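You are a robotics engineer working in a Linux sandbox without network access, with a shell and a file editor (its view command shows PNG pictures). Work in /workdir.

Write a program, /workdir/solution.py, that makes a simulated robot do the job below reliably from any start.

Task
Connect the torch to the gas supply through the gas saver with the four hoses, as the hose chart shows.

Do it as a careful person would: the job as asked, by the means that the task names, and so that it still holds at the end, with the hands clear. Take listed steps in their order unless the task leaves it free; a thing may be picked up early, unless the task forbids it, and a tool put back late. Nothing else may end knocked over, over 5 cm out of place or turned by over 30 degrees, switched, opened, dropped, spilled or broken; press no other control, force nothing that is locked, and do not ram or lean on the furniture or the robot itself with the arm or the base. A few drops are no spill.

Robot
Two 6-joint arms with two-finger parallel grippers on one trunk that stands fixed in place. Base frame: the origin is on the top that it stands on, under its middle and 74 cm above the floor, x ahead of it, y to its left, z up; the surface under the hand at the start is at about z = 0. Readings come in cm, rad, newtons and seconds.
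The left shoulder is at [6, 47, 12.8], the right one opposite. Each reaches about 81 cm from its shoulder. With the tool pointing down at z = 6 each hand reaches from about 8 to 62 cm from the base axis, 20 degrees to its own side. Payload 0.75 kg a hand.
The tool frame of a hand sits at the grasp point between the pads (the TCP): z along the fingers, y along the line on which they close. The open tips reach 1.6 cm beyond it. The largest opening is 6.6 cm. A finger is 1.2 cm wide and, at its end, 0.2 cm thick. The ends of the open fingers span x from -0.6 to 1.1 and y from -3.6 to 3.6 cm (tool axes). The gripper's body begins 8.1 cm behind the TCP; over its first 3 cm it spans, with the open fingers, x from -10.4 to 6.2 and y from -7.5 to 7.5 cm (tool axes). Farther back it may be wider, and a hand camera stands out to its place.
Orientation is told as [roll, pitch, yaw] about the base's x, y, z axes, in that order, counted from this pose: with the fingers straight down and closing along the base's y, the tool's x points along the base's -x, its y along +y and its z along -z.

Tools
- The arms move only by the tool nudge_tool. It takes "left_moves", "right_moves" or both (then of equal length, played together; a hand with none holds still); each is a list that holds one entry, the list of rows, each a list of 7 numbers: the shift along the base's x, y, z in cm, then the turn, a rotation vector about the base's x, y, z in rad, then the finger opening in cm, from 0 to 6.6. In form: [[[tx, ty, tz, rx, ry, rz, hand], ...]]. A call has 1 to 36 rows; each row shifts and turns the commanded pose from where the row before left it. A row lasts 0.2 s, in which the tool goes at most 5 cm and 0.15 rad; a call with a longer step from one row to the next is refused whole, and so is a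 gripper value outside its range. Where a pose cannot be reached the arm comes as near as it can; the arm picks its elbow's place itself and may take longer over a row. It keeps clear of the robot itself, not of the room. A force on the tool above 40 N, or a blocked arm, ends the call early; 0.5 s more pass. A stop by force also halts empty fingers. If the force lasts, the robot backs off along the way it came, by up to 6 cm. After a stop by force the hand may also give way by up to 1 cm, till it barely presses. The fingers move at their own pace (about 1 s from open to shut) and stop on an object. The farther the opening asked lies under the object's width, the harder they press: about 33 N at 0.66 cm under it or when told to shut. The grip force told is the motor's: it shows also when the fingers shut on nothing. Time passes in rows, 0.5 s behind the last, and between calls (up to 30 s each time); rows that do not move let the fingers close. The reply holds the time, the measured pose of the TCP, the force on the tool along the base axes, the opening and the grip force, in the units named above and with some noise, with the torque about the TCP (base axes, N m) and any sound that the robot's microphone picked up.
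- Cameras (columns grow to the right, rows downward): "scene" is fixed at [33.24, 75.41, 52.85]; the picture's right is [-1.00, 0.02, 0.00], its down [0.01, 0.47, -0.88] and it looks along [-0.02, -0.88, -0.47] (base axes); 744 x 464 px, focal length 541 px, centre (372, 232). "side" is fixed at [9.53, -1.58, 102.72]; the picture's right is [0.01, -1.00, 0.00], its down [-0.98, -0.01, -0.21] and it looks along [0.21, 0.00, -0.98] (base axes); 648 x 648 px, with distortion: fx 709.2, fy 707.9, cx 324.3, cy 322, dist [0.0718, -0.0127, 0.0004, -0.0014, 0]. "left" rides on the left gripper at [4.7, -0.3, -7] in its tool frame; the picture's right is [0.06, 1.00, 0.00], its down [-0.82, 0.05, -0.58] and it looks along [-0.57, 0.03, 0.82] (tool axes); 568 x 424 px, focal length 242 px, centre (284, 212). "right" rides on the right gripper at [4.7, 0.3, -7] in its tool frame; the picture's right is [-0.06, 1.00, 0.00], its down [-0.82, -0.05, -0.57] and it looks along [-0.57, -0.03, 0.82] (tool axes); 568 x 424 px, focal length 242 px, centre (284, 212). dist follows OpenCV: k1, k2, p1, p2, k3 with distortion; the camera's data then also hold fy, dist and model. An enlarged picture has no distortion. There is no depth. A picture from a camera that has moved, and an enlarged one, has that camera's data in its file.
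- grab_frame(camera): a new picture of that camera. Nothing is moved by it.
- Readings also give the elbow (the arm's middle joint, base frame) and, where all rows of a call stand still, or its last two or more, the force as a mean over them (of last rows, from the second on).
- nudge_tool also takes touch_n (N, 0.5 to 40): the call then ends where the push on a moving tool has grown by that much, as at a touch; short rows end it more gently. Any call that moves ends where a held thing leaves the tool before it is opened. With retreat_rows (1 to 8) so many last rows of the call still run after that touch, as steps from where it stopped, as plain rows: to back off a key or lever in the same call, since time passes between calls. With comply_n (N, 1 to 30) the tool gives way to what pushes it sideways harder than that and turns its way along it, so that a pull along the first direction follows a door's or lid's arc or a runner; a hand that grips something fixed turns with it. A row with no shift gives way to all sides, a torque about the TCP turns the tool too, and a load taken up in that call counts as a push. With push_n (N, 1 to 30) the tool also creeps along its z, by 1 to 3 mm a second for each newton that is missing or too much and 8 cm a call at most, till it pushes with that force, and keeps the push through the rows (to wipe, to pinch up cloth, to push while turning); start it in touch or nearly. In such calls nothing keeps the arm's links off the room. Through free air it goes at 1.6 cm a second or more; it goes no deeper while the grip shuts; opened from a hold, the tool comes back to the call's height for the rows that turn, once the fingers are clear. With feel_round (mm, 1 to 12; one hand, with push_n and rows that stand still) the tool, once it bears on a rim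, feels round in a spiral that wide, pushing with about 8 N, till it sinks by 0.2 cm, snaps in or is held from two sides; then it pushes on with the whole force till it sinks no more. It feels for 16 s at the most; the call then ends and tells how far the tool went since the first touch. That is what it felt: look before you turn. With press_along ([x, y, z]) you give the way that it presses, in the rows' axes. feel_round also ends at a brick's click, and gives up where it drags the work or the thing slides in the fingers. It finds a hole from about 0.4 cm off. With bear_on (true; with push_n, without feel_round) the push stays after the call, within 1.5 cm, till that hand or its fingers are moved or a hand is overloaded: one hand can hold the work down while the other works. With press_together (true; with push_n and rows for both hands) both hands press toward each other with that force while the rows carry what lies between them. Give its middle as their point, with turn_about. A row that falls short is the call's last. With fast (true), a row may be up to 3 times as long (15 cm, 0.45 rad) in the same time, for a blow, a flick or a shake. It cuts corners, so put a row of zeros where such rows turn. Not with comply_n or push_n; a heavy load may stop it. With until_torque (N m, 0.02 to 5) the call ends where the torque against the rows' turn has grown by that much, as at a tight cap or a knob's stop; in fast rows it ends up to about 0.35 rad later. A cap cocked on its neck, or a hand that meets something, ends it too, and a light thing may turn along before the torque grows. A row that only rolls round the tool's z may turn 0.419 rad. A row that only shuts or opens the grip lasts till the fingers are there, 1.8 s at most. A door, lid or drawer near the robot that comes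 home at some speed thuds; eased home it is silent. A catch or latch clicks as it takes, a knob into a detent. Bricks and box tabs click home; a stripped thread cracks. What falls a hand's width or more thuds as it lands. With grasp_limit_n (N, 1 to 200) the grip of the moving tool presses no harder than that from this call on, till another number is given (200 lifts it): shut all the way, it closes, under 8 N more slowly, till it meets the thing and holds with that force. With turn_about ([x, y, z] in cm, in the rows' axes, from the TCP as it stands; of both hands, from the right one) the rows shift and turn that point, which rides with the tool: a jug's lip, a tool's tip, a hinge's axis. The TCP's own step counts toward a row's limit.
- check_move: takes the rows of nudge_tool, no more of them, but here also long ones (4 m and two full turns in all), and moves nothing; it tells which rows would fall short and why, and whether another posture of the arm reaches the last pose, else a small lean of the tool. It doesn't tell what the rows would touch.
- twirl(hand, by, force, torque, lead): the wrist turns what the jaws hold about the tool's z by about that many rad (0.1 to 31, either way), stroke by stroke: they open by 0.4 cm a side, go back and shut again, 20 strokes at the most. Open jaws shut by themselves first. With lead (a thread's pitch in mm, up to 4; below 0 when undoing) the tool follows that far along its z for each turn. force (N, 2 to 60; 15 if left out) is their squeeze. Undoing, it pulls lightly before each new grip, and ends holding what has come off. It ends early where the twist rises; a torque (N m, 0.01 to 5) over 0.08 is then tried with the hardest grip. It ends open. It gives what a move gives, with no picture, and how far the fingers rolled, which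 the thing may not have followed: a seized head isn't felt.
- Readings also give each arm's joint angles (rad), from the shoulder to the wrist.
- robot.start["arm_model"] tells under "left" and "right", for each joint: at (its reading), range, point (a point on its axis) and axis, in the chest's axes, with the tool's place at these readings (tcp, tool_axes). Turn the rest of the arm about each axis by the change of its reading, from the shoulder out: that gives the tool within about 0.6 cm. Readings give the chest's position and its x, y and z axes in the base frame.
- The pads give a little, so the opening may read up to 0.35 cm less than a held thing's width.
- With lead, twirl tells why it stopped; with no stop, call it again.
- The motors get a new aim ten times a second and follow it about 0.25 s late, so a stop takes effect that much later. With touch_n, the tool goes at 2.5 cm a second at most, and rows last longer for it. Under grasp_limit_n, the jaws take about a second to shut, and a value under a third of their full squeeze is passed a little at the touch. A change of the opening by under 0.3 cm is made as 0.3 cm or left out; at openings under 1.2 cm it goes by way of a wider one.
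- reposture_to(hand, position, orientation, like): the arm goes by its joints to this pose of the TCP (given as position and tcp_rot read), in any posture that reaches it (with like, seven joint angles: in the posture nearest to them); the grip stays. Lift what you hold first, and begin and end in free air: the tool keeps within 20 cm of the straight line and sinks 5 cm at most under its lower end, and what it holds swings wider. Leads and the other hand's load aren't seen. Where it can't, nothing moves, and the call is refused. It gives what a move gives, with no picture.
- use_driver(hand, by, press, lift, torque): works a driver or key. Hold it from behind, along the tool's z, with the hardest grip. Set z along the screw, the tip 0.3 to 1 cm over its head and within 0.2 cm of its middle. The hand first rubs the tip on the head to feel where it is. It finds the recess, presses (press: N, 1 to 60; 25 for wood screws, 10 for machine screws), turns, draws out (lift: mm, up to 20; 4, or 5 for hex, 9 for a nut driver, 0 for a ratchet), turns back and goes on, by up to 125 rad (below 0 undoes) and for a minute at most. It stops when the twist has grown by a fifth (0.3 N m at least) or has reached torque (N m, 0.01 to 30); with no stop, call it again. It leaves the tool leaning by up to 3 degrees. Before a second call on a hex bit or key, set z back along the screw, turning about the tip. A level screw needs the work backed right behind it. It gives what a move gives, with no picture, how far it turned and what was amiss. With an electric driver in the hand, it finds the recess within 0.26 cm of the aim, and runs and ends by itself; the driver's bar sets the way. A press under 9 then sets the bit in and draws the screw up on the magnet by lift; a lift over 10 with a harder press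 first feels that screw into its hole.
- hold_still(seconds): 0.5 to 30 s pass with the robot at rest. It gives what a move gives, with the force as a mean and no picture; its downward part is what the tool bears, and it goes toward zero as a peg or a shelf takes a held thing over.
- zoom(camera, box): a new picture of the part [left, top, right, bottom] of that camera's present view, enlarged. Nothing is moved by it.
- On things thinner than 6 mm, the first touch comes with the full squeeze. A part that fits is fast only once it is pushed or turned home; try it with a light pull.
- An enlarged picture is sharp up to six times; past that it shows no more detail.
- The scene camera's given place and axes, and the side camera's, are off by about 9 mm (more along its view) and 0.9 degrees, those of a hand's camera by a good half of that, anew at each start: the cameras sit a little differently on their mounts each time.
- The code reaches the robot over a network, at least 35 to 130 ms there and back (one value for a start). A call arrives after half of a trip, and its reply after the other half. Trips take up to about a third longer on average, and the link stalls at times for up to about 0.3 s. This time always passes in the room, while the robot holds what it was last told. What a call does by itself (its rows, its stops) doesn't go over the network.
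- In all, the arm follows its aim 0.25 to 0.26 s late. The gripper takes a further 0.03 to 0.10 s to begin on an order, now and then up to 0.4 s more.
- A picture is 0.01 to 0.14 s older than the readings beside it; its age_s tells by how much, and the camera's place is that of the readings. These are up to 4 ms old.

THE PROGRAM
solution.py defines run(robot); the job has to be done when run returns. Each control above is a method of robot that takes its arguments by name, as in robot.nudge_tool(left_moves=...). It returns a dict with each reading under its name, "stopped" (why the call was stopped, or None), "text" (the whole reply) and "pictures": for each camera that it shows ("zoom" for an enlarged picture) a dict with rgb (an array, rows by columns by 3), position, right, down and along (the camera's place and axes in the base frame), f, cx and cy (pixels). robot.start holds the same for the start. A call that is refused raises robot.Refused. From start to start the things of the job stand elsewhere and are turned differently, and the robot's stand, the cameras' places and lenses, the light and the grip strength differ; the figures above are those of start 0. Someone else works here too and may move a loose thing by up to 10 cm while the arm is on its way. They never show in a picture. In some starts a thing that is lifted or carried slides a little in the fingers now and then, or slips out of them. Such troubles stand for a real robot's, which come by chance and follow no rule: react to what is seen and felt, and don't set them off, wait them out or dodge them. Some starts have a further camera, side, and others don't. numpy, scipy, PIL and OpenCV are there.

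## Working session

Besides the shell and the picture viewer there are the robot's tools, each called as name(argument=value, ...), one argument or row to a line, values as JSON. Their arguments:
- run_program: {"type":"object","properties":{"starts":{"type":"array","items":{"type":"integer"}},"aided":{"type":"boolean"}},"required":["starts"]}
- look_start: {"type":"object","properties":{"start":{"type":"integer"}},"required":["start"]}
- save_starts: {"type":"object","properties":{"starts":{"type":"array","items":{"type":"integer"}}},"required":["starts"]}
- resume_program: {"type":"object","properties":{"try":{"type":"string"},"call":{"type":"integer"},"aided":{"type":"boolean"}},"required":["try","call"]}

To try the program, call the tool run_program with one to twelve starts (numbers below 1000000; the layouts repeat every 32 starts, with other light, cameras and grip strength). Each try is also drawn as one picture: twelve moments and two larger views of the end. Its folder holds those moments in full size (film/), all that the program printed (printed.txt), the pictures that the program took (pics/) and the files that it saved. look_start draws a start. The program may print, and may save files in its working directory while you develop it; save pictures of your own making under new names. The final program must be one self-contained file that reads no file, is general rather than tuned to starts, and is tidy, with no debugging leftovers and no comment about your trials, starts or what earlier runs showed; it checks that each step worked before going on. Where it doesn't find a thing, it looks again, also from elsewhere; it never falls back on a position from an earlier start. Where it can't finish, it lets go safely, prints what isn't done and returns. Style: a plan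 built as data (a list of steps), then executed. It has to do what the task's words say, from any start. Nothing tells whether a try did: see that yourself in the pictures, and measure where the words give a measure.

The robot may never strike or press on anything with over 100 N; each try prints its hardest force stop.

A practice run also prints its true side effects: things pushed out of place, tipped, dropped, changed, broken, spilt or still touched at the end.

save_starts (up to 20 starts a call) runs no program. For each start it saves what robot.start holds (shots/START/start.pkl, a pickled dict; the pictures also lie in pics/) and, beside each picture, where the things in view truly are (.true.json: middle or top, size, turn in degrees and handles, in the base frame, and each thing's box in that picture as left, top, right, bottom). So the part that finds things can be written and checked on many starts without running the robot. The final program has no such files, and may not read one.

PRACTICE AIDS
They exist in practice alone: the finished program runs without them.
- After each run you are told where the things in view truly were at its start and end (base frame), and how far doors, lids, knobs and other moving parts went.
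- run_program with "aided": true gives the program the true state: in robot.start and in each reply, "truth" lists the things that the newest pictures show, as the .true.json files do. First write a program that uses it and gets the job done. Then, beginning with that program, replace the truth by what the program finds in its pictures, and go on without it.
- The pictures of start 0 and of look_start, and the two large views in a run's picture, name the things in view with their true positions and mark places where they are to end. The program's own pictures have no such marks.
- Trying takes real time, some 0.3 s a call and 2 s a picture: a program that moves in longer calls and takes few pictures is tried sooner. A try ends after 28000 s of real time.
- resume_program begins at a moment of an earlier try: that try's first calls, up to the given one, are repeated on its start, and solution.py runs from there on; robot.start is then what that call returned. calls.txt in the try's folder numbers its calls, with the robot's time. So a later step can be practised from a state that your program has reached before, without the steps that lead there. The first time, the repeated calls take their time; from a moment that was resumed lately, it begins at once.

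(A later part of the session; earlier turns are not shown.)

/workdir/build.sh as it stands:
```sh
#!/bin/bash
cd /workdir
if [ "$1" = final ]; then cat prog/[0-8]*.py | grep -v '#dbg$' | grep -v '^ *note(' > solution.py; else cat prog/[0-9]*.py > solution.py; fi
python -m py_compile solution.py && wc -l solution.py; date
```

run_program(
  starts=[129,134,135,137,138,139,141,142,143,144,145,147],
)

```text
start 129: the program ran to its end; ended at 866 s after 581 calls; force stops 0; side effects: none; picture: runs/028_start129/film.png
truly, at the start (base frame, cm): blue hose middle [28.5, 18.5, 0.5]; blue hose plug middle [43.0, 29.6, 0.9], turned -99.0 degrees; blue hose plug middle [38.8, 3.5, 0.9], turned -99.0 degrees; red hose middle [25.7, 10.0, 0.9]; red hose plug middle [37.1, 11.3, 0.9], turned -123.0 degrees; red hose plug middle [29.8, -1.2, 0.9], turned -123.0 degrees; blue hose middle [24.1, -19.7, 0.5]; blue hose plug middle [37.2, -7.5, 0.9], turned -93.0 degrees; blue hose plug middle [36.0, -33.0, 0.9], turned -93.0 degrees; red hose middle [24.8, -19.8, 0.5]; red hose plug middle [33.4, -11.9, 0.9], turned -85.0 degrees; red hose plug middle [34.6, -26.4, 0.9], turned -85.0 degrees; hose chart middle [65.8, 3.2, 14.8], turned -87.0 degrees; scrap tray middle [33.0, 49.0, 1.5], turned -90.0 degrees
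truly, at the end (base frame, cm): blue hose middle [35.0, 16.4, 2.3]; blue hose plug middle [47.3, 29.5, 4.5], turned -91.0 degrees; blue hose plug middle [47.3, 3.1, 4.5], turned -91.0 degrees; red hose middle [38.1, 16.3, 3.7]; red hose plug middle [47.3, 23.5, 4.5], turned -90.0 degrees; red hose plug middle [47.3, 9.0, 4.5], turned -90.0 degrees; blue hose middle [35.0, -19.8, 2.3]; blue hose plug middle [47.3, -7.0, 4.5], turned -89.0 degrees; blue hose plug middle [47.3, -32.5, 4.5], turned -90.0 degrees; red hose middle [38.1, -20.2, 3.7]; red hose plug middle [47.3, -13.0, 4.5], turned -90.0 degrees; red hose plug middle [47.3, -27.5, 4.5], turned -90.0 degrees; scrap tray middle [33.0, 49.0, 1.5], turned -90.0 degrees; new diaphragm middle [24.0, 60.0, 0.9], turned -90.0 degrees; brown diaphragm middle [41.0, 60.0, 0.9], turned -90.0 degrees
The four hoses are connected and all plugs are latched.

start 134: the program ran to its end; ended at 797 s after 544 calls; force stops 0; side effects: none; picture: runs/028_start134/film.png
truly, at the start (base frame, cm): blue hose middle [23.0, 24.0, 0.5]; blue hose plug middle [36.3, 36.5, 0.9], turned -93.0 degrees; blue hose plug middle [34.9, 10.1, 0.9], turned -93.0 degrees; red hose middle [17.7, 8.7, 0.8]; red hose plug middle [25.2, 17.9, 1.0], turned -75.0 degrees; red hose plug middle [28.2, 4.7, 0.9], turned -71.0 degrees; blue hose middle [17.4, -11.5, 0.5]; blue hose plug middle [32.5, -1.8, 0.9], turned -103.0 degrees; blue hose plug middle [26.8, -26.7, 0.9], turned -103.0 degrees; red hose middle [23.4, -19.9, 0.5]; red hose plug middle [30.1, -11.3, 0.9], turned -71.0 degrees; red hose plug middle [34.8, -25.0, 0.9], turned -71.0 degrees; hose chart middle [60.1, 1.5, 14.8], turned -85.0 degrees
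truly, at the end (base frame, cm): blue hose middle [30.0, 21.2, 2.3]; blue hose plug middle [42.3, 34.5, 4.5], turned -90.0 degrees; blue hose plug middle [42.3, 8.0, 4.5], turned -90.0 degrees; red hose middle [33.0, 21.4, 3.8]; red hose plug middle [42.3, 28.5, 4.5], turned -90.0 degrees; red hose plug middle [42.3, 14.0, 4.5], turned -91.0 degrees; blue hose middle [30.0, -14.8, 2.3]; blue hose plug middle [42.3, -2.0, 4.5], turned -89.0 degrees; blue hose plug middle [42.3, -27.5, 4.5], turned -90.0 degrees; red hose middle [33.1, -14.1, 3.7]; red hose plug middle [42.3, -8.0, 4.5], turned -90.0 degrees; red hose plug middle [42.3, -22.5, 4.5], turned -89.0 degrees; scrap tray middle [28.0, 54.0, 1.5], turned -90.0 degrees
The four hoses are connected and all plugs are latched.

start 135: the program ran to its end; ended at 882 s after 570 calls; force stops 0; side effects: none; picture: runs/028_start135/film.png
truly, at the start (base frame, cm): blue hose middle [23.4, 18.1, 0.5]; blue hose plug middle [36.8, 30.5, 0.9], turned -94.0 degrees; blue hose plug middle [35.0, 4.0, 0.9], turned -94.0 degrees; red hose middle [28.9, 13.6, 0.5]; red hose plug middle [35.4, 23.4, 0.9], turned -71.0 degrees; red hose plug middle [40.0, 9.6, 0.9], turned -71.0 degrees; blue hose middle [21.5, -17.9, 0.5]; blue hose plug middle [34.5, -5.0, 0.9], turned -89.0 degrees; blue hose plug middle [33.4, -31.3, 0.9], turned -93.0 degrees; red hose middle [37.8, -13.4, 0.5]; red hose plug middle [45.6, -4.7, 0.9], turned -79.0 degrees; red hose plug middle [48.2, -18.9, 0.9], turned -80.0 degrees; hose chart middle [65.8, -0.1, 14.8], turned -87.0 degrees; scrap tray middle [33.0, 49.0, 1.5], turned -90.0 degrees
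truly, at the end (base frame, cm): blue hose middle [35.0, 16.4, 2.3]; blue hose plug middle [47.3, 29.5, 4.5], turned -90.0 degrees; blue hose plug middle [47.3, 3.0, 4.5], turned -91.0 degrees; red hose middle [38.1, 16.3, 3.7]; red hose plug middle [47.3, 23.5, 4.5], turned -90.0 degrees; red hose plug middle [47.3, 9.0, 4.5], turned -90.0 degrees; blue hose middle [35.1, -19.6, 2.3]; blue hose plug middle [47.3, -7.0, 4.5], turned -90.0 degrees; blue hose plug middle [47.3, -32.5, 4.5], turned -90.0 degrees; red hose middle [38.1, -20.2, 3.6]; red hose plug middle [47.3, -13.0, 4.5], turned -90.0 degrees; red hose plug middle [47.3, -27.5, 4.5], turned -90.0 degrees; scrap tray middle [33.0, 49.0, 1.5], turned -90.0 degrees; brown diaphragm middle [41.0, 60.0, 0.9], turned -90.0 degrees
Could not yet plug a hose into the red socket of the torch: its plug had to be drawn clear first.
The four hoses are connected and all plugs are latched.

start 137: the program ran to its end; ended at 768 s after 526 calls; force stops 0; side effects: none; picture: runs/028_start137/film.png
truly, at the start (base frame, cm): blue hose middle [23.6, -1.1, 0.5]; blue hose plug middle [28.3, 16.5, 0.9], turned -62.0 degrees; blue hose plug middle [41.0, -6.8, 0.9], turned -62.0 degrees; red hose middle [33.2, 6.6, 0.5]; red hose plug middle [42.2, 14.2, 0.9], turned -88.0 degrees; red hose plug middle [42.7, -0.3, 0.9], turned -88.0 degrees; blue hose middle [30.6, -30.0, 0.5]; blue hose plug middle [43.5, -17.6, 0.9], turned -91.0 degrees; blue hose plug middle [42.7, -43.1, 0.9], turned -92.0 degrees; red hose middle [25.3, -21.6, 0.9]; red hose plug middle [33.9, -14.1, 0.9], turned -88.0 degrees; red hose plug middle [35.3, -28.0, 0.9], turned -87.0 degrees; brown diaphragm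 middle [41.0, 50.0, 0.9], turned -90.0 degrees; scrap tray middle [33.0, 39.0, 1.5], turned -90.0 degrees; new diaphragm middle [24.0, 50.0, 0.9], turned -90.0 degrees; leaflet middle [61.9, 67.0, 13.3], turned -90.0 degrees
truly, at the end (base frame, cm): blue hose middle [35.0, 6.3, 2.2]; blue hose plug middle [47.3, 19.5, 4.5], turned -90.0 degrees; blue hose plug middle [47.3, -7.0, 4.5], turned -90.0 degrees; red hose middle [38.0, 6.3, 4.0]; red hose plug middle [47.3, 13.5, 4.5], turned -91.0 degrees; red hose plug middle [47.3, -1.0, 4.5], turned -89.0 degrees; blue hose middle [35.0, -29.8, 2.3]; blue hose plug middle [47.3, -17.0, 4.5], turned -90.0 degrees; blue hose plug middle [47.2, -42.5, 4.5], turned -90.0 degrees; red hose middle [38.0, -30.2, 3.8]; red hose plug middle [47.3, -23.0, 4.5], turned -90.0 degrees; red hose plug middle [47.3, -37.5, 4.5], turned -90.0 degrees; scrap tray middle [33.0, 39.0, 1.5], turned -90.0 degrees; new diaphragm middle [24.0, 50.0, 0.9], turned -90.0 degrees; brown diaphragm middle [41.0, 50.0, 0.9], turned -90.0 degrees
The four hoses are connected and all plugs are latched.

start 138: the program ran to its end; ended at 791 s after 546 calls; force stops 0; side effects: none; picture: runs/028_start138/film.png
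truly, at the start (base frame, cm): blue hose middle [26.5, 20.6, 0.5]; blue hose plug middle [39.3, 33.7, 0.9], turned -91.0 degrees; blue hose plug middle [38.8, 7.2, 0.9], turned -91.0 degrees; red hose middle [32.2, 18.3, 0.5]; red hose plug middle [38.0, 28.5, 0.9], turned -67.0 degrees; red hose plug middle [43.6, 15.2, 0.9], turned -67.0 degrees; blue hose middle [22.7, -14.5, 0.5]; blue hose plug middle [34.7, -1.2, 0.9], turned -88.0 degrees; blue hose plug middle [35.7, -26.7, 0.9], turned -88.0 degrees; red hose middle [31.5, -17.2, 0.5]; red hose plug middle [37.7, -7.3, 0.9], turned -70.0 degrees; red hose plug middle [42.7, -20.9, 0.9], turned -70.0 degrees; hose chart middle [65.1, 7.4, 14.8], turned -95.0 degrees
truly, at the end (base frame, cm): blue hose middle [35.0, 21.1, 2.3]; blue hose plug middle [47.3, 34.5, 4.5], turned -90.0 degrees; blue hose plug middle [47.3, 8.0, 4.5], turned -91.0 degrees; red hose middle [38.1, 21.3, 3.6]; red hose plug middle [47.3, 28.5, 4.5], turned -90.0 degrees; red hose plug middle [47.3, 14.0, 4.5], turned -90.0 degrees; blue hose middle [35.0, -14.8, 2.3]; blue hose plug middle [47.3, -2.0, 4.5], turned -89.0 degrees; blue hose plug middle [47.3, -27.5, 4.5], turned -89.0 degrees; red hose middle [38.1, -15.2, 3.6]; red hose plug middle [47.3, -8.0, 4.5], turned -90.0 degrees; red hose plug middle [47.3, -22.5, 4.5], turned -90.0 degrees; scrap tray middle [33.0, 54.0, 1.5], turned -90.0 degrees
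The four hoses are connected and all plugs are latched.

start 139: the program ran to its end; ended at 975 s after 639 calls; force stops 0; side effects: none; picture: runs/028_start139/film.png
truly, at the start (base frame, cm): blue hose middle [25.4, 18.4, 0.5]; blue hose plug middle [39.5, 29.9, 0.9], turned -97.0 degrees; blue hose plug middle [36.2, 3.6, 0.9], turned -97.0 degrees; red hose middle [31.1, 15.2, 0.5]; red hose plug middle [40.2, 22.7, 0.9], turned -89.0 degrees; red hose plug middle [40.6, 8.2, 0.9], turned -89.0 degrees; blue hose middle [26.2, -17.9, 0.5]; blue hose plug middle [39.0, -5.5, 0.9], turned -92.0 degrees; blue hose plug middle [38.5, -31.0, 0.9], turned -92.0 degrees; red hose middle [23.1, -13.9, 0.9]; red hose plug middle [28.8, -3.4, 0.9], turned -66.0 degrees; red hose plug middle [34.6, -17.5, 0.9], turned -70.0 degrees; hose chart middle [62.1, -2.4, 14.8], turned -88.0 degrees
truly, at the end (base frame, cm): blue hose middle [30.0, 16.2, 2.3]; blue hose plug middle [42.3, 29.5, 4.5], turned -90.0 degrees; blue hose plug middle [42.2, 3.0, 4.5], turned -91.0 degrees; red hose middle [33.1, 16.3, 3.7]; red hose plug middle [42.3, 23.5, 4.5], turned -91.0 degrees; red hose plug middle [42.3, 9.0, 4.5], turned -90.0 degrees; blue hose middle [30.0, -19.8, 2.3]; blue hose plug middle [42.3, -7.1, 4.5], turned -89.0 degrees; blue hose plug middle [42.3, -32.5, 4.5], turned -90.0 degrees; red hose middle [33.0, -20.2, 3.8]; red hose plug middle [42.3, -13.0, 4.5], turned -90.0 degrees; red hose plug middle [42.3, -27.5, 4.5], turned -90.0 degrees; scrap tray middle [28.0, 49.0, 1.5], turned -90.0 degrees
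Could not yet plug a hose into the red socket of the supply: its plug had to be drawn clear first.
Could not yet plug a hose into the blue socket of the supply: its plug had to be drawn clear first.
The four hoses are connected and all plugs are latched.

start 141: the program ran to its end; ended at 893 s after 598 calls; force stops 0; side effects: none; picture: runs/028_start141/film.png
truly, at the start (base frame, cm): blue hose middle [25.2, 11.5, 0.5]; blue hose plug middle [39.3, 23.1, 0.9], turned -97.0 degrees; blue hose plug middle [36.0, -3.2, 0.9], turned -97.0 degrees; red hose middle [36.2, 3.5, 1.7]; red hose plug middle [46.1, 9.2, 0.9], turned -98.0 degrees; red hose plug middle [44.2, -5.1, 0.9], turned -98.0 degrees; blue hose middle [23.2, -22.9, 0.5]; blue hose plug middle [37.4, -12.1, 0.9], turned -98.0 degrees; blue hose plug middle [33.7, -37.3, 0.9], turned -98.0 degrees; red hose middle [34.3, -20.4, 0.5]; red hose plug middle [45.7, -17.7, 0.9], turned -115.0 degrees; red hose plug middle [39.7, -30.9, 0.9], turned -115.0 degrees; hose chart middle [64.7, -5.3, 14.8], turned -94.0 degrees; scrap tray middle [33.0, 44.0, 1.5], turned -90.0 degrees
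truly, at the end (base frame, cm): blue hose middle [35.0, 11.2, 2.2]; blue hose plug middle [47.3, 24.5, 4.5], turned -90.0 degrees; blue hose plug middle [47.3, -2.0, 4.5], turned -89.0 degrees; red hose middle [38.1, 11.8, 4.9]; red hose plug middle [47.3, 18.6, 4.5], turned -91.0 degrees; red hose plug middle [47.2, 4.1, 4.5], turned -91.0 degrees; blue hose middle [35.1, -24.7, 2.3]; blue hose plug middle [47.3, -12.0, 4.5], turned -90.0 degrees; blue hose plug middle [47.3, -37.5, 4.5], turned -90.0 degrees; red hose middle [38.1, -25.2, 3.8]; red hose plug middle [47.3, -18.0, 4.5], turned -90.0 degrees; red hose plug middle [47.3, -32.5, 4.5], turned -90.0 degrees; scrap tray middle [33.0, 44.0, 1.5], turned -90.0 degrees; new diaphragm middle [24.0, 55.0, 0.9], turned -90.0 degrees; brown diaphragm middle [41.0, 55.0, 0.9], turned -90.0 degrees
Could not yet plug a hose into the red socket of the gas saver IN: its plug had to be drawn clear first.
The four hoses are connected and all plugs are latched.

start 142: the program ran to its end; ended at 772 s after 533 calls; force stops 0; side effects: none; picture: runs/028_start142/film.png
truly, at the start (base frame, cm): blue hose middle [29.7, 19.7, 0.5]; blue hose plug middle [42.0, 33.8, 0.9], turned -82.0 degrees; blue hose plug middle [42.6, 8.6, 0.9], turned -79.0 degrees; red hose middle [30.7, 18.2, 0.5]; red hose plug middle [38.9, 26.6, 0.9], turned -82.0 degrees; red hose plug middle [40.8, 12.0, 0.9], turned -83.0 degrees; blue hose middle [25.0, -11.3, 0.5]; blue hose plug middle [41.0, -3.3, 0.9], turned -109.0 degrees; blue hose plug middle [32.7, -27.4, 0.9], turned -110.0 degrees; red hose middle [23.5, -5.0, 0.8]; red hose plug middle [31.1, 4.0, 0.9], turned -77.0 degrees; red hose plug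 middle [34.0, -10.2, 0.9], turned -78.0 degrees; hose chart middle [66.6, 0.9, 14.8], turned -89.0 degrees
truly, at the end (base frame, cm): blue hose middle [35.0, 21.3, 2.3]; blue hose plug middle [47.3, 34.5, 4.5], turned -90.0 degrees; blue hose plug middle [47.3, 8.0, 4.5], turned -91.0 degrees; red hose middle [38.1, 21.2, 3.7]; red hose plug middle [47.3, 28.5, 4.5], turned -90.0 degrees; red hose plug middle [47.3, 14.0, 4.5], turned -90.0 degrees; blue hose middle [35.0, -14.9, 2.3]; blue hose plug middle [47.3, -2.0, 4.5], turned -89.0 degrees; blue hose plug middle [47.3, -27.5, 4.5], turned -90.0 degrees; red hose middle [38.0, -15.4, 3.8]; red hose plug middle [47.2, -8.0, 4.5], turned -89.0 degrees; red hose plug middle [47.3, -22.5, 4.5], turned -90.0 degrees; scrap tray middle [33.0, 54.0, 1.5], turned -90.0 degrees
The four hoses are connected and all plugs are latched.

start 143: the program ran to its end; ended at 852 s after 581 calls; force stops 0; side effects: none; picture: runs/028_start143/film.png
truly, at the start (base frame, cm): blue hose middle [23.2, 13.7, 0.5]; blue hose plug middle [35.4, 27.2, 0.9], turned -89.0 degrees; blue hose plug middle [36.0, 0.7, 0.9], turned -89.0 degrees; red hose middle [28.4, 15.8, 0.5]; red hose plug middle [39.1, 20.6, 0.9], turned -103.0 degrees; red hose plug middle [35.7, 6.5, 0.9], turned -103.0 degrees; blue hose middle [21.2, -21.1, 0.5]; blue hose plug middle [31.6, -6.6, 0.9], turned -81.0 degrees; blue hose plug middle [35.6, -31.7, 0.9], turned -81.0 degrees; red hose middle [27.7, -16.7, 0.5]; red hose plug middle [37.9, -10.9, 0.9], turned -98.0 degrees; red hose plug middle [35.8, -25.2, 0.9], turned -98.0 degrees; hose chart middle [66.5, 1.2, 14.8], turned -89.0 degrees; scrap tray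 middle [33.0, 49.0, 1.5], turned -90.0 degrees
truly, at the end (base frame, cm): blue hose middle [35.0, 16.2, 2.3]; blue hose plug middle [47.2, 29.5, 4.5], turned -90.0 degrees; blue hose plug middle [47.3, 3.0, 4.5], turned -90.0 degrees; red hose middle [38.0, 16.3, 3.6]; red hose plug middle [47.3, 23.5, 4.5], turned -90.0 degrees; red hose plug middle [47.2, 9.0, 4.5], turned -90.0 degrees; blue hose middle [35.0, -19.8, 2.3]; blue hose plug middle [47.3, -7.0, 4.5], turned -89.0 degrees; blue hose plug middle [47.2, -32.5, 4.5], turned -90.0 degrees; red hose middle [38.1, -20.2, 3.7]; red hose plug middle [47.3, -13.0, 4.5], turned -90.0 degrees; red hose plug middle [47.3, -27.5, 4.5], turned -89.0 degrees; scrap tray middle [33.0, 49.0, 1.5], turned -90.0 degrees; brown diaphragm middle [41.0, 60.0, 0.9], turned -90.0 degrees
The four hoses are connected and all plugs are latched.

start 144: the program ran to its end; ended at 814 s after 579 calls; force stops 0; side effects: none; picture: runs/028_start144/film.png
truly, at the start (base frame, cm): blue hose middle [26.3, 19.9, 0.5]; blue hose plug middle [35.7, 35.5, 0.9], turned -77.0 degrees; blue hose plug middle [41.5, 9.7, 0.9], turned -78.0 degrees; red hose middle [27.9, 7.8, 0.8]; red hose plug middle [36.3, 15.6, 0.9], turned -84.0 degrees; red hose plug middle [37.7, 3.9, 0.9], turned -70.0 degrees; blue hose middle [24.7, -12.8, 0.5]; blue hose plug middle [38.9, -1.9, 0.9], turned -98.0 degrees; blue hose plug middle [35.3, -27.1, 0.9], turned -98.0 degrees; red hose middle [41.2, -16.2, 0.5]; red hose plug middle [53.0, -16.0, 0.9], turned -127.0 degrees; red hose plug middle [44.3, -27.6, 0.9], turned -127.0 degrees; hose chart middle [67.2, 2.8, 14.8], turned -92.0 degrees
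truly, at the end (base frame, cm): blue hose middle [35.0, 21.3, 2.3]; blue hose plug middle [47.2, 34.5, 4.5], turned -90.0 degrees; blue hose plug middle [47.3, 8.0, 4.5], turned -90.0 degrees; red hose middle [38.0, 21.4, 3.7]; red hose plug middle [47.2, 28.5, 4.5], turned -90.0 degrees; red hose plug middle [47.3, 14.1, 4.5], turned -91.0 degrees; blue hose middle [35.0, -14.8, 2.3]; blue hose plug middle [47.3, -2.0, 4.5], turned -89.0 degrees; blue hose plug middle [47.3, -27.5, 4.5], turned -90.0 degrees; red hose middle [38.1, -15.3, 3.5]; red hose plug middle [47.3, -8.0, 4.5], turned -90.0 degrees; red hose plug middle [47.3, -22.5, 4.5], turned -90.0 degrees; scrap tray middle [33.0, 54.0, 1.5], turned -90.0 degrees
The four hoses are connected and all plugs are latched.

start 145: the program ran to its end; ended at 814 s after 540 calls; force stops 0; side effects: none; picture: runs/028_start145/film.png
truly, at the start (base frame, cm): blue hose middle [15.0, 1.9, 0.5]; blue hose plug middle [23.3, 19.5, 0.9], turned -67.0 degrees; blue hose plug middle [30.4, -8.4, 0.9], turned -77.0 degrees; red hose middle [20.3, 9.9, 0.5]; red hose plug middle [31.9, 12.6, 0.9], turned -113.0 degrees; red hose plug middle [25.6, -0.4, 0.9], turned -115.0 degrees; blue hose middle [20.2, -25.6, 0.5]; blue hose plug middle [35.5, -16.3, 0.9], turned -104.0 degrees; blue hose plug middle [29.1, -41.0, 0.9], turned -104.0 degrees; red hose middle [27.8, -32.7, 0.5]; red hose plug middle [32.6, -22.0, 0.9], turned -62.0 degrees; red hose plug middle [39.3, -34.8, 0.9], turned -62.0 degrees; brown diaphragm middle [36.0, 50.0, 0.9], turned -90.0 degrees; scrap tray middle [28.0, 39.0, 1.5], turned -90.0 degrees; leaflet middle [56.8, 67.0, 13.3], turned -90.0 degrees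; hose chart middle [61.4, -11.5, 14.8], turned -86.0 degrees
truly, at the end (base frame, cm): blue hose middle [30.0, 6.3, 2.3]; blue hose plug middle [42.3, 19.5, 4.5], turned -90.0 degrees; blue hose plug middle [42.3, -7.0, 4.5], turned -89.0 degrees; red hose middle [33.0, 6.3, 3.9]; red hose plug middle [42.3, 13.5, 4.5], turned -90.0 degrees; red hose plug middle [42.3, -1.0, 4.5], turned -89.0 degrees; blue hose middle [30.0, -29.8, 2.3]; blue hose plug middle [42.3, -17.0, 4.5], turned -89.0 degrees; blue hose plug middle [42.3, -42.5, 4.5], turned -90.0 degrees; red hose middle [33.0, -30.2, 3.7]; red hose plug middle [42.3, -23.0, 4.5], turned -89.0 degrees; red hose plug middle [42.2, -37.5, 4.5], turned -89.0 degrees; scrap tray middle [28.0, 39.0, 1.5], turned -90.0 degrees; brown diaphragm middle [36.0, 50.0, 0.9], turned -90.0 degrees; hose chart middle [61.4, -11.5, 14.8], turned -86.0 degrees
The four hoses are connected and all plugs are latched.

start 147: the program ran to its end; ended at 861 s after 596 calls; force stops 0; side effects: none; picture: runs/028_start147/film.png
truly, at the start (base frame, cm): blue hose middle [22.9, 13.7, 0.5]; blue hose plug middle [31.0, 29.4, 0.9], turned -79.0 degrees; blue hose plug middle [38.9, 4.2, 0.9], turned -73.0 degrees; red hose middle [23.5, 20.7, 0.5]; red hose plug middle [35.2, 22.1, 0.9], turned -122.0 degrees; red hose plug middle [27.5, 9.7, 0.9], turned -120.0 degrees; blue hose middle [14.9, -16.3, 0.5]; blue hose plug middle [28.6, -4.8, 0.9], turned -95.0 degrees; blue hose plug middle [26.2, -30.2, 0.9], turned -95.0 degrees; red hose middle [31.5, -21.6, 0.5]; red hose plug middle [35.5, -10.5, 0.9], turned -57.0 degrees; red hose plug middle [43.3, -22.7, 0.9], turned -57.0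 degrees; hose chart middle [62.6, -5.6, 14.8], turned -91.0 degrees; scrap tray middle [28.0, 49.0, 1.5], turned -90.0 degrees
truly, at the end (base frame, cm): blue hose middle [30.0, 16.3, 2.3]; blue hose plug middle [42.3, 29.5, 4.5], turned -90.0 degrees; blue hose plug middle [42.2, 3.1, 4.5], turned -91.0 degrees; red hose middle [33.0, 16.3, 3.9]; red hose plug middle [42.3, 23.5, 4.5], turned -90.0 degrees; red hose plug middle [42.3, 9.0, 4.5], turned -90.0 degrees; blue hose middle [30.0, -19.8, 2.3]; blue hose plug middle [42.2, -7.0, 4.5], turned -89.0 degrees; blue hose plug middle [42.3, -32.5, 4.5], turned -90.0 degrees; red hose middle [33.1, -20.3, 3.6]; red hose plug middle [42.3, -13.0, 4.5], turned -89.0 degrees; red hose plug middle [42.3, -27.5, 4.5], turned -89.0 degrees; scrap tray middle [28.0, 49.0, 1.5], turned -90.0 degrees; brown diaphragm middle [36.0, 60.0, 0.9], turned -90.0 degrees
Could not yet plug a hose into the red socket of the torch: its plug had to be drawn clear first.
The four hoses are connected and all plugs are latched.
```

```bash
cd /workdir && grep -h "heard" runs/028*/notes.txt | grep -o "heard: [^']*" | sort | uniq -c; grep -c "heard: snap" runs/028*/notes.txt | tr '\n' ' '; grep -h "real time" runs/028*/notes.txt; grep -h "RESULT.*False" runs/028*/notes.txt; grep -h " again " runs/028*/notes.txt | wc -l; grep -h "\*" runs/028*/notes.txt | grep -v "head pan\|first touch\|heard: snap" | sed 's/.*\* [0-9.]* //' | cut -c1-70 | sed 's/[0-9.-]\+/N/g' | sort | uniq -c | sort -rn | head; ./build.sh final
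```

```text
     96 heard: snap
runs/028_start129/notes.txt:8 runs/028_start134/notes.txt:8 runs/028_start135/notes.txt:8 runs/028_start137/notes.txt:8 runs/028_start138/notes.txt:8 runs/028_start139/notes.txt:8 runs/028_start141/notes.txt:8 runs/028_start142/notes.txt:8 runs/028_start143/notes.txt:8 runs/028_start144/notes.txt:8 runs/028_start145/notes.txt:8 runs/028_start147/notes.txt:8 [581] real time 1153.86 cpu 66.38
[544] real time 1052.24 cpu 60.53
[570] real time 1129.26 cpu 65.62
[526] real time 1039.82 cpu 57.49
[546] real time 1019.27 cpu 60.53
[639] real time 1301.87 cpu 71.92
[598] real time 1128.71 cpu 71.1
[533] real time 1015.88 cpu 63.55
[581] real time 1118.51 cpu 58.78
[579] real time 1089.57 cpu 65.48
[540] real time 1053.65 cpu 58.98
[596] real time 1095.45 cpu 62.32
0
      2 ["stopped in row N (right hand): the force on the tool changed by as m
      2 ["stopped in row N (left hand): the force on the tool changed by as mu
      1 ["right hand out of reach, approached as far as the arm can: row N (ro
1398 solution.py
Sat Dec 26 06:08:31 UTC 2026
```

View /workdir/runs/028_start141/film.png

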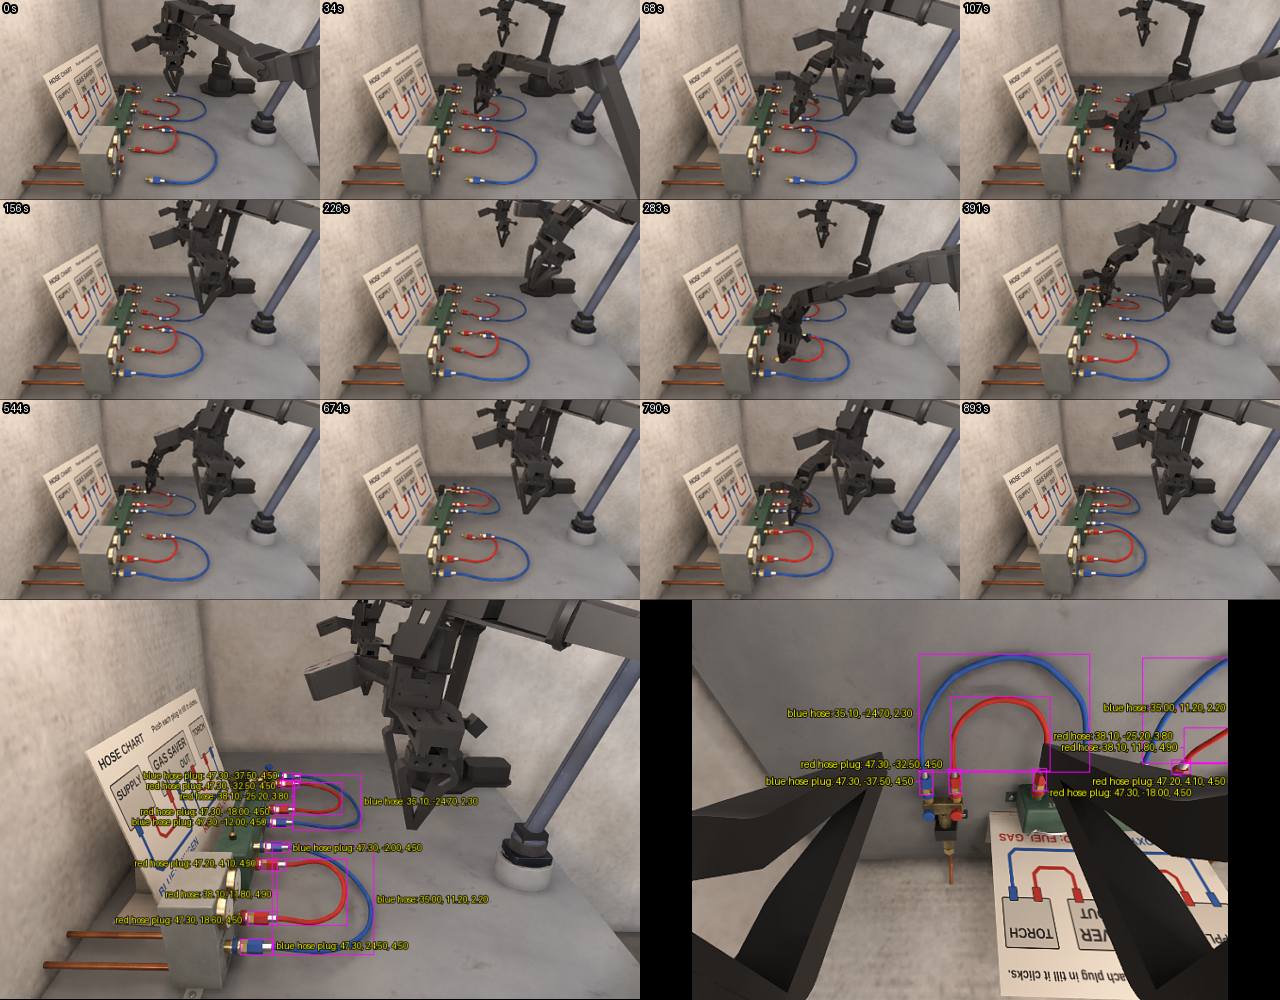

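```bash
cd /workdir && grep -nE "note\(|dbg|open\(|pickle|truth|trace_call|show\(|WEAK|import " solution.py; echo ---; grep -nE "^\s*#" solution.py; echo ---; sed -n '/^class Step/,$p' solution.py | head -110; md5sum solution.py; cp solution.py final_v1.py
```

```text
6:import itertools
7:from dataclasses import dataclass, field, replace
8:from functools import cached_property, partial
9:from typing import Callable
11:import cv2
12:import numpy as np
13:from scipy.ndimage import gaussian_filter1d
14:from scipy.optimize import least_squares
15:from scipy.spatial.transform import Rotation
---
19:# The pairs of sockets from left to right, and which of them the hose chart joins, like colour to like.
24:# A plug's frame lies in the middle of its coloured hexagon, a socket's in its face; x runs the way the plug goes in.
31:# How red, green and blue change from a part to what lies beside it.
46:# ---------------------------------------------------------------- geometry
131:# ---------------------------------------------------------------- pictures
182:# ---------------------------------------------------------------- finding things by their colours
306:# ---------------------------------------------------------------- measuring things by their edges
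492:# ---------------------------------------------------------------- a hand
692:# ---------------------------------------------------------------- what is on the bench
996:# ---------------------------------------------------------------- handling the hoses
1294:# ---------------------------------------------------------------- the plan
---
class Step:
    """Steps of one stage may come in any order, the least burden first. A step is due whenever it is not done."""
    stage: int
    aim: str
    action: Callable
    done: Callable
    burden: Callable = lambda: 0
    tries: int = 4
    vital: bool = False


def fetch_and_insert(bench, socket):
    """Gives the hand that has pushed the plug in."""
    end, partner = bench.end_for(socket), bench.partner(socket)
    if end is None:
        if partner.state != 'empty':
            inspect(partner.hands()[0], partner)
        raise Setback(f'the {socket.colour} hose is not seen')
    snag = bench.snag(end, socket) if socket.attempts < 5 else 0
    hand, tilt = not end.hidden and not snag and bench.hold_for(end.pose, socket) or (None, None)
    held = hand and take_plug(bench, hand, end, tilt, socket)
    if held is None:
        if hand:
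            hand.park()
        pull_clear(bench, end, socket, snag)
        raise Setback('its plug had to be drawn clear first')
    work = Insertion(hand, held, socket)
    work.enter()
    work.push_home()
    return hand


def plug_in(bench, socket):
    try:
        hand = fetch_and_insert(bench, socket) if socket.state == 'empty' else socket.hands()[0]
        plug = inspect(hand, socket)
        if socket.state != 'home':
            push_again(hand, socket, plug)
            inspect(hand, socket)
        if socket.state != 'home':
            raise Setback('the plug has not latched')
        hand.park()
    finally:
        socket.attempts += 1
        bench.ends, bench.checked = [], set()


def check(bench, socket):
    hand = socket.hands()[0]
    for other in bench.hands:
        if other is not hand:
            other.park()
    inspect(hand, socket)
    if socket.state != 'home':
        raise Setback('the plug has come loose')
    bench.checked.add(socket)


def make_plan(bench):
    plan = [Step(0, f'calibrate the {hand.name} camera', hand.learn_camera,
                 lambda hand=hand: hand.calibrated, vital=True)
            for hand in bench.hands]
    plan += [Step(1, f'find the sockets before the {hand.name} hand', partial(bench.find_sockets, hand),
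                  lambda hand=hand: any(hand in socket.poses for socket in bench.sockets.values()), vital=True)
             for hand in bench.hands]
    plan += [Step(2, 'find the hoses', bench.survey, lambda: bool(bench.ends), vital=True)]
    plan += [Step(3, f'plug a hose into {socket}', partial(plug_in, bench, socket),
                  lambda socket=socket: socket.state == 'home', partial(bench.burden, socket), tries=9)
             for socket in bench.sockets.values()]
    plan += [Step(4, f'check the plug in {socket}', partial(check, bench, socket),
                  lambda socket=socket: socket in bench.checked or socket.state != 'home')
             for socket in bench.sockets.values()]
    return plan


def clear_hands(robot, hands):
    for hand in hands:
        try:
            hand.let_go()
        except (Setback, robot.Refused) as why:
            print(f'The {hand.name} hand is not at its rest: {why}.')


def run(robot):
    bench = Bench([Hand(robot, name) for name in ('left', 'right')])
    plan = make_plan(bench)
    while not any(step.vital and not step.tries for step in plan):
        due = [step for step in plan if step.tries and not step.done()]
        if not due:
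            break
        step = min((step for step in due if step.stage == due[0].stage), key=lambda step: step.burden())
        try:
            step.action()
        except (Setback, ValueError, robot.Refused) as why:
            print(f'Could not yet {step.aim}: {why}.')
            step.tries -= 1
            clear_hands(robot, bench.hands)
    clear_hands(robot, bench.hands)
    left = [step.aim for step in plan if not step.done()]
    left += [f'see a hose run from {socket} to {bench.partner(socket)}' for socket in bench.sockets.values()
             if socket.port in (link[0] for link in CHART) and not bench.joined(socket)]
    print('Not done: ' + '; '.join(left) + '.' if left else 'The four hoses are connected and all plugs are latched.')
422e193a25bba6cee5fbf5386fade27e  solution.py
```

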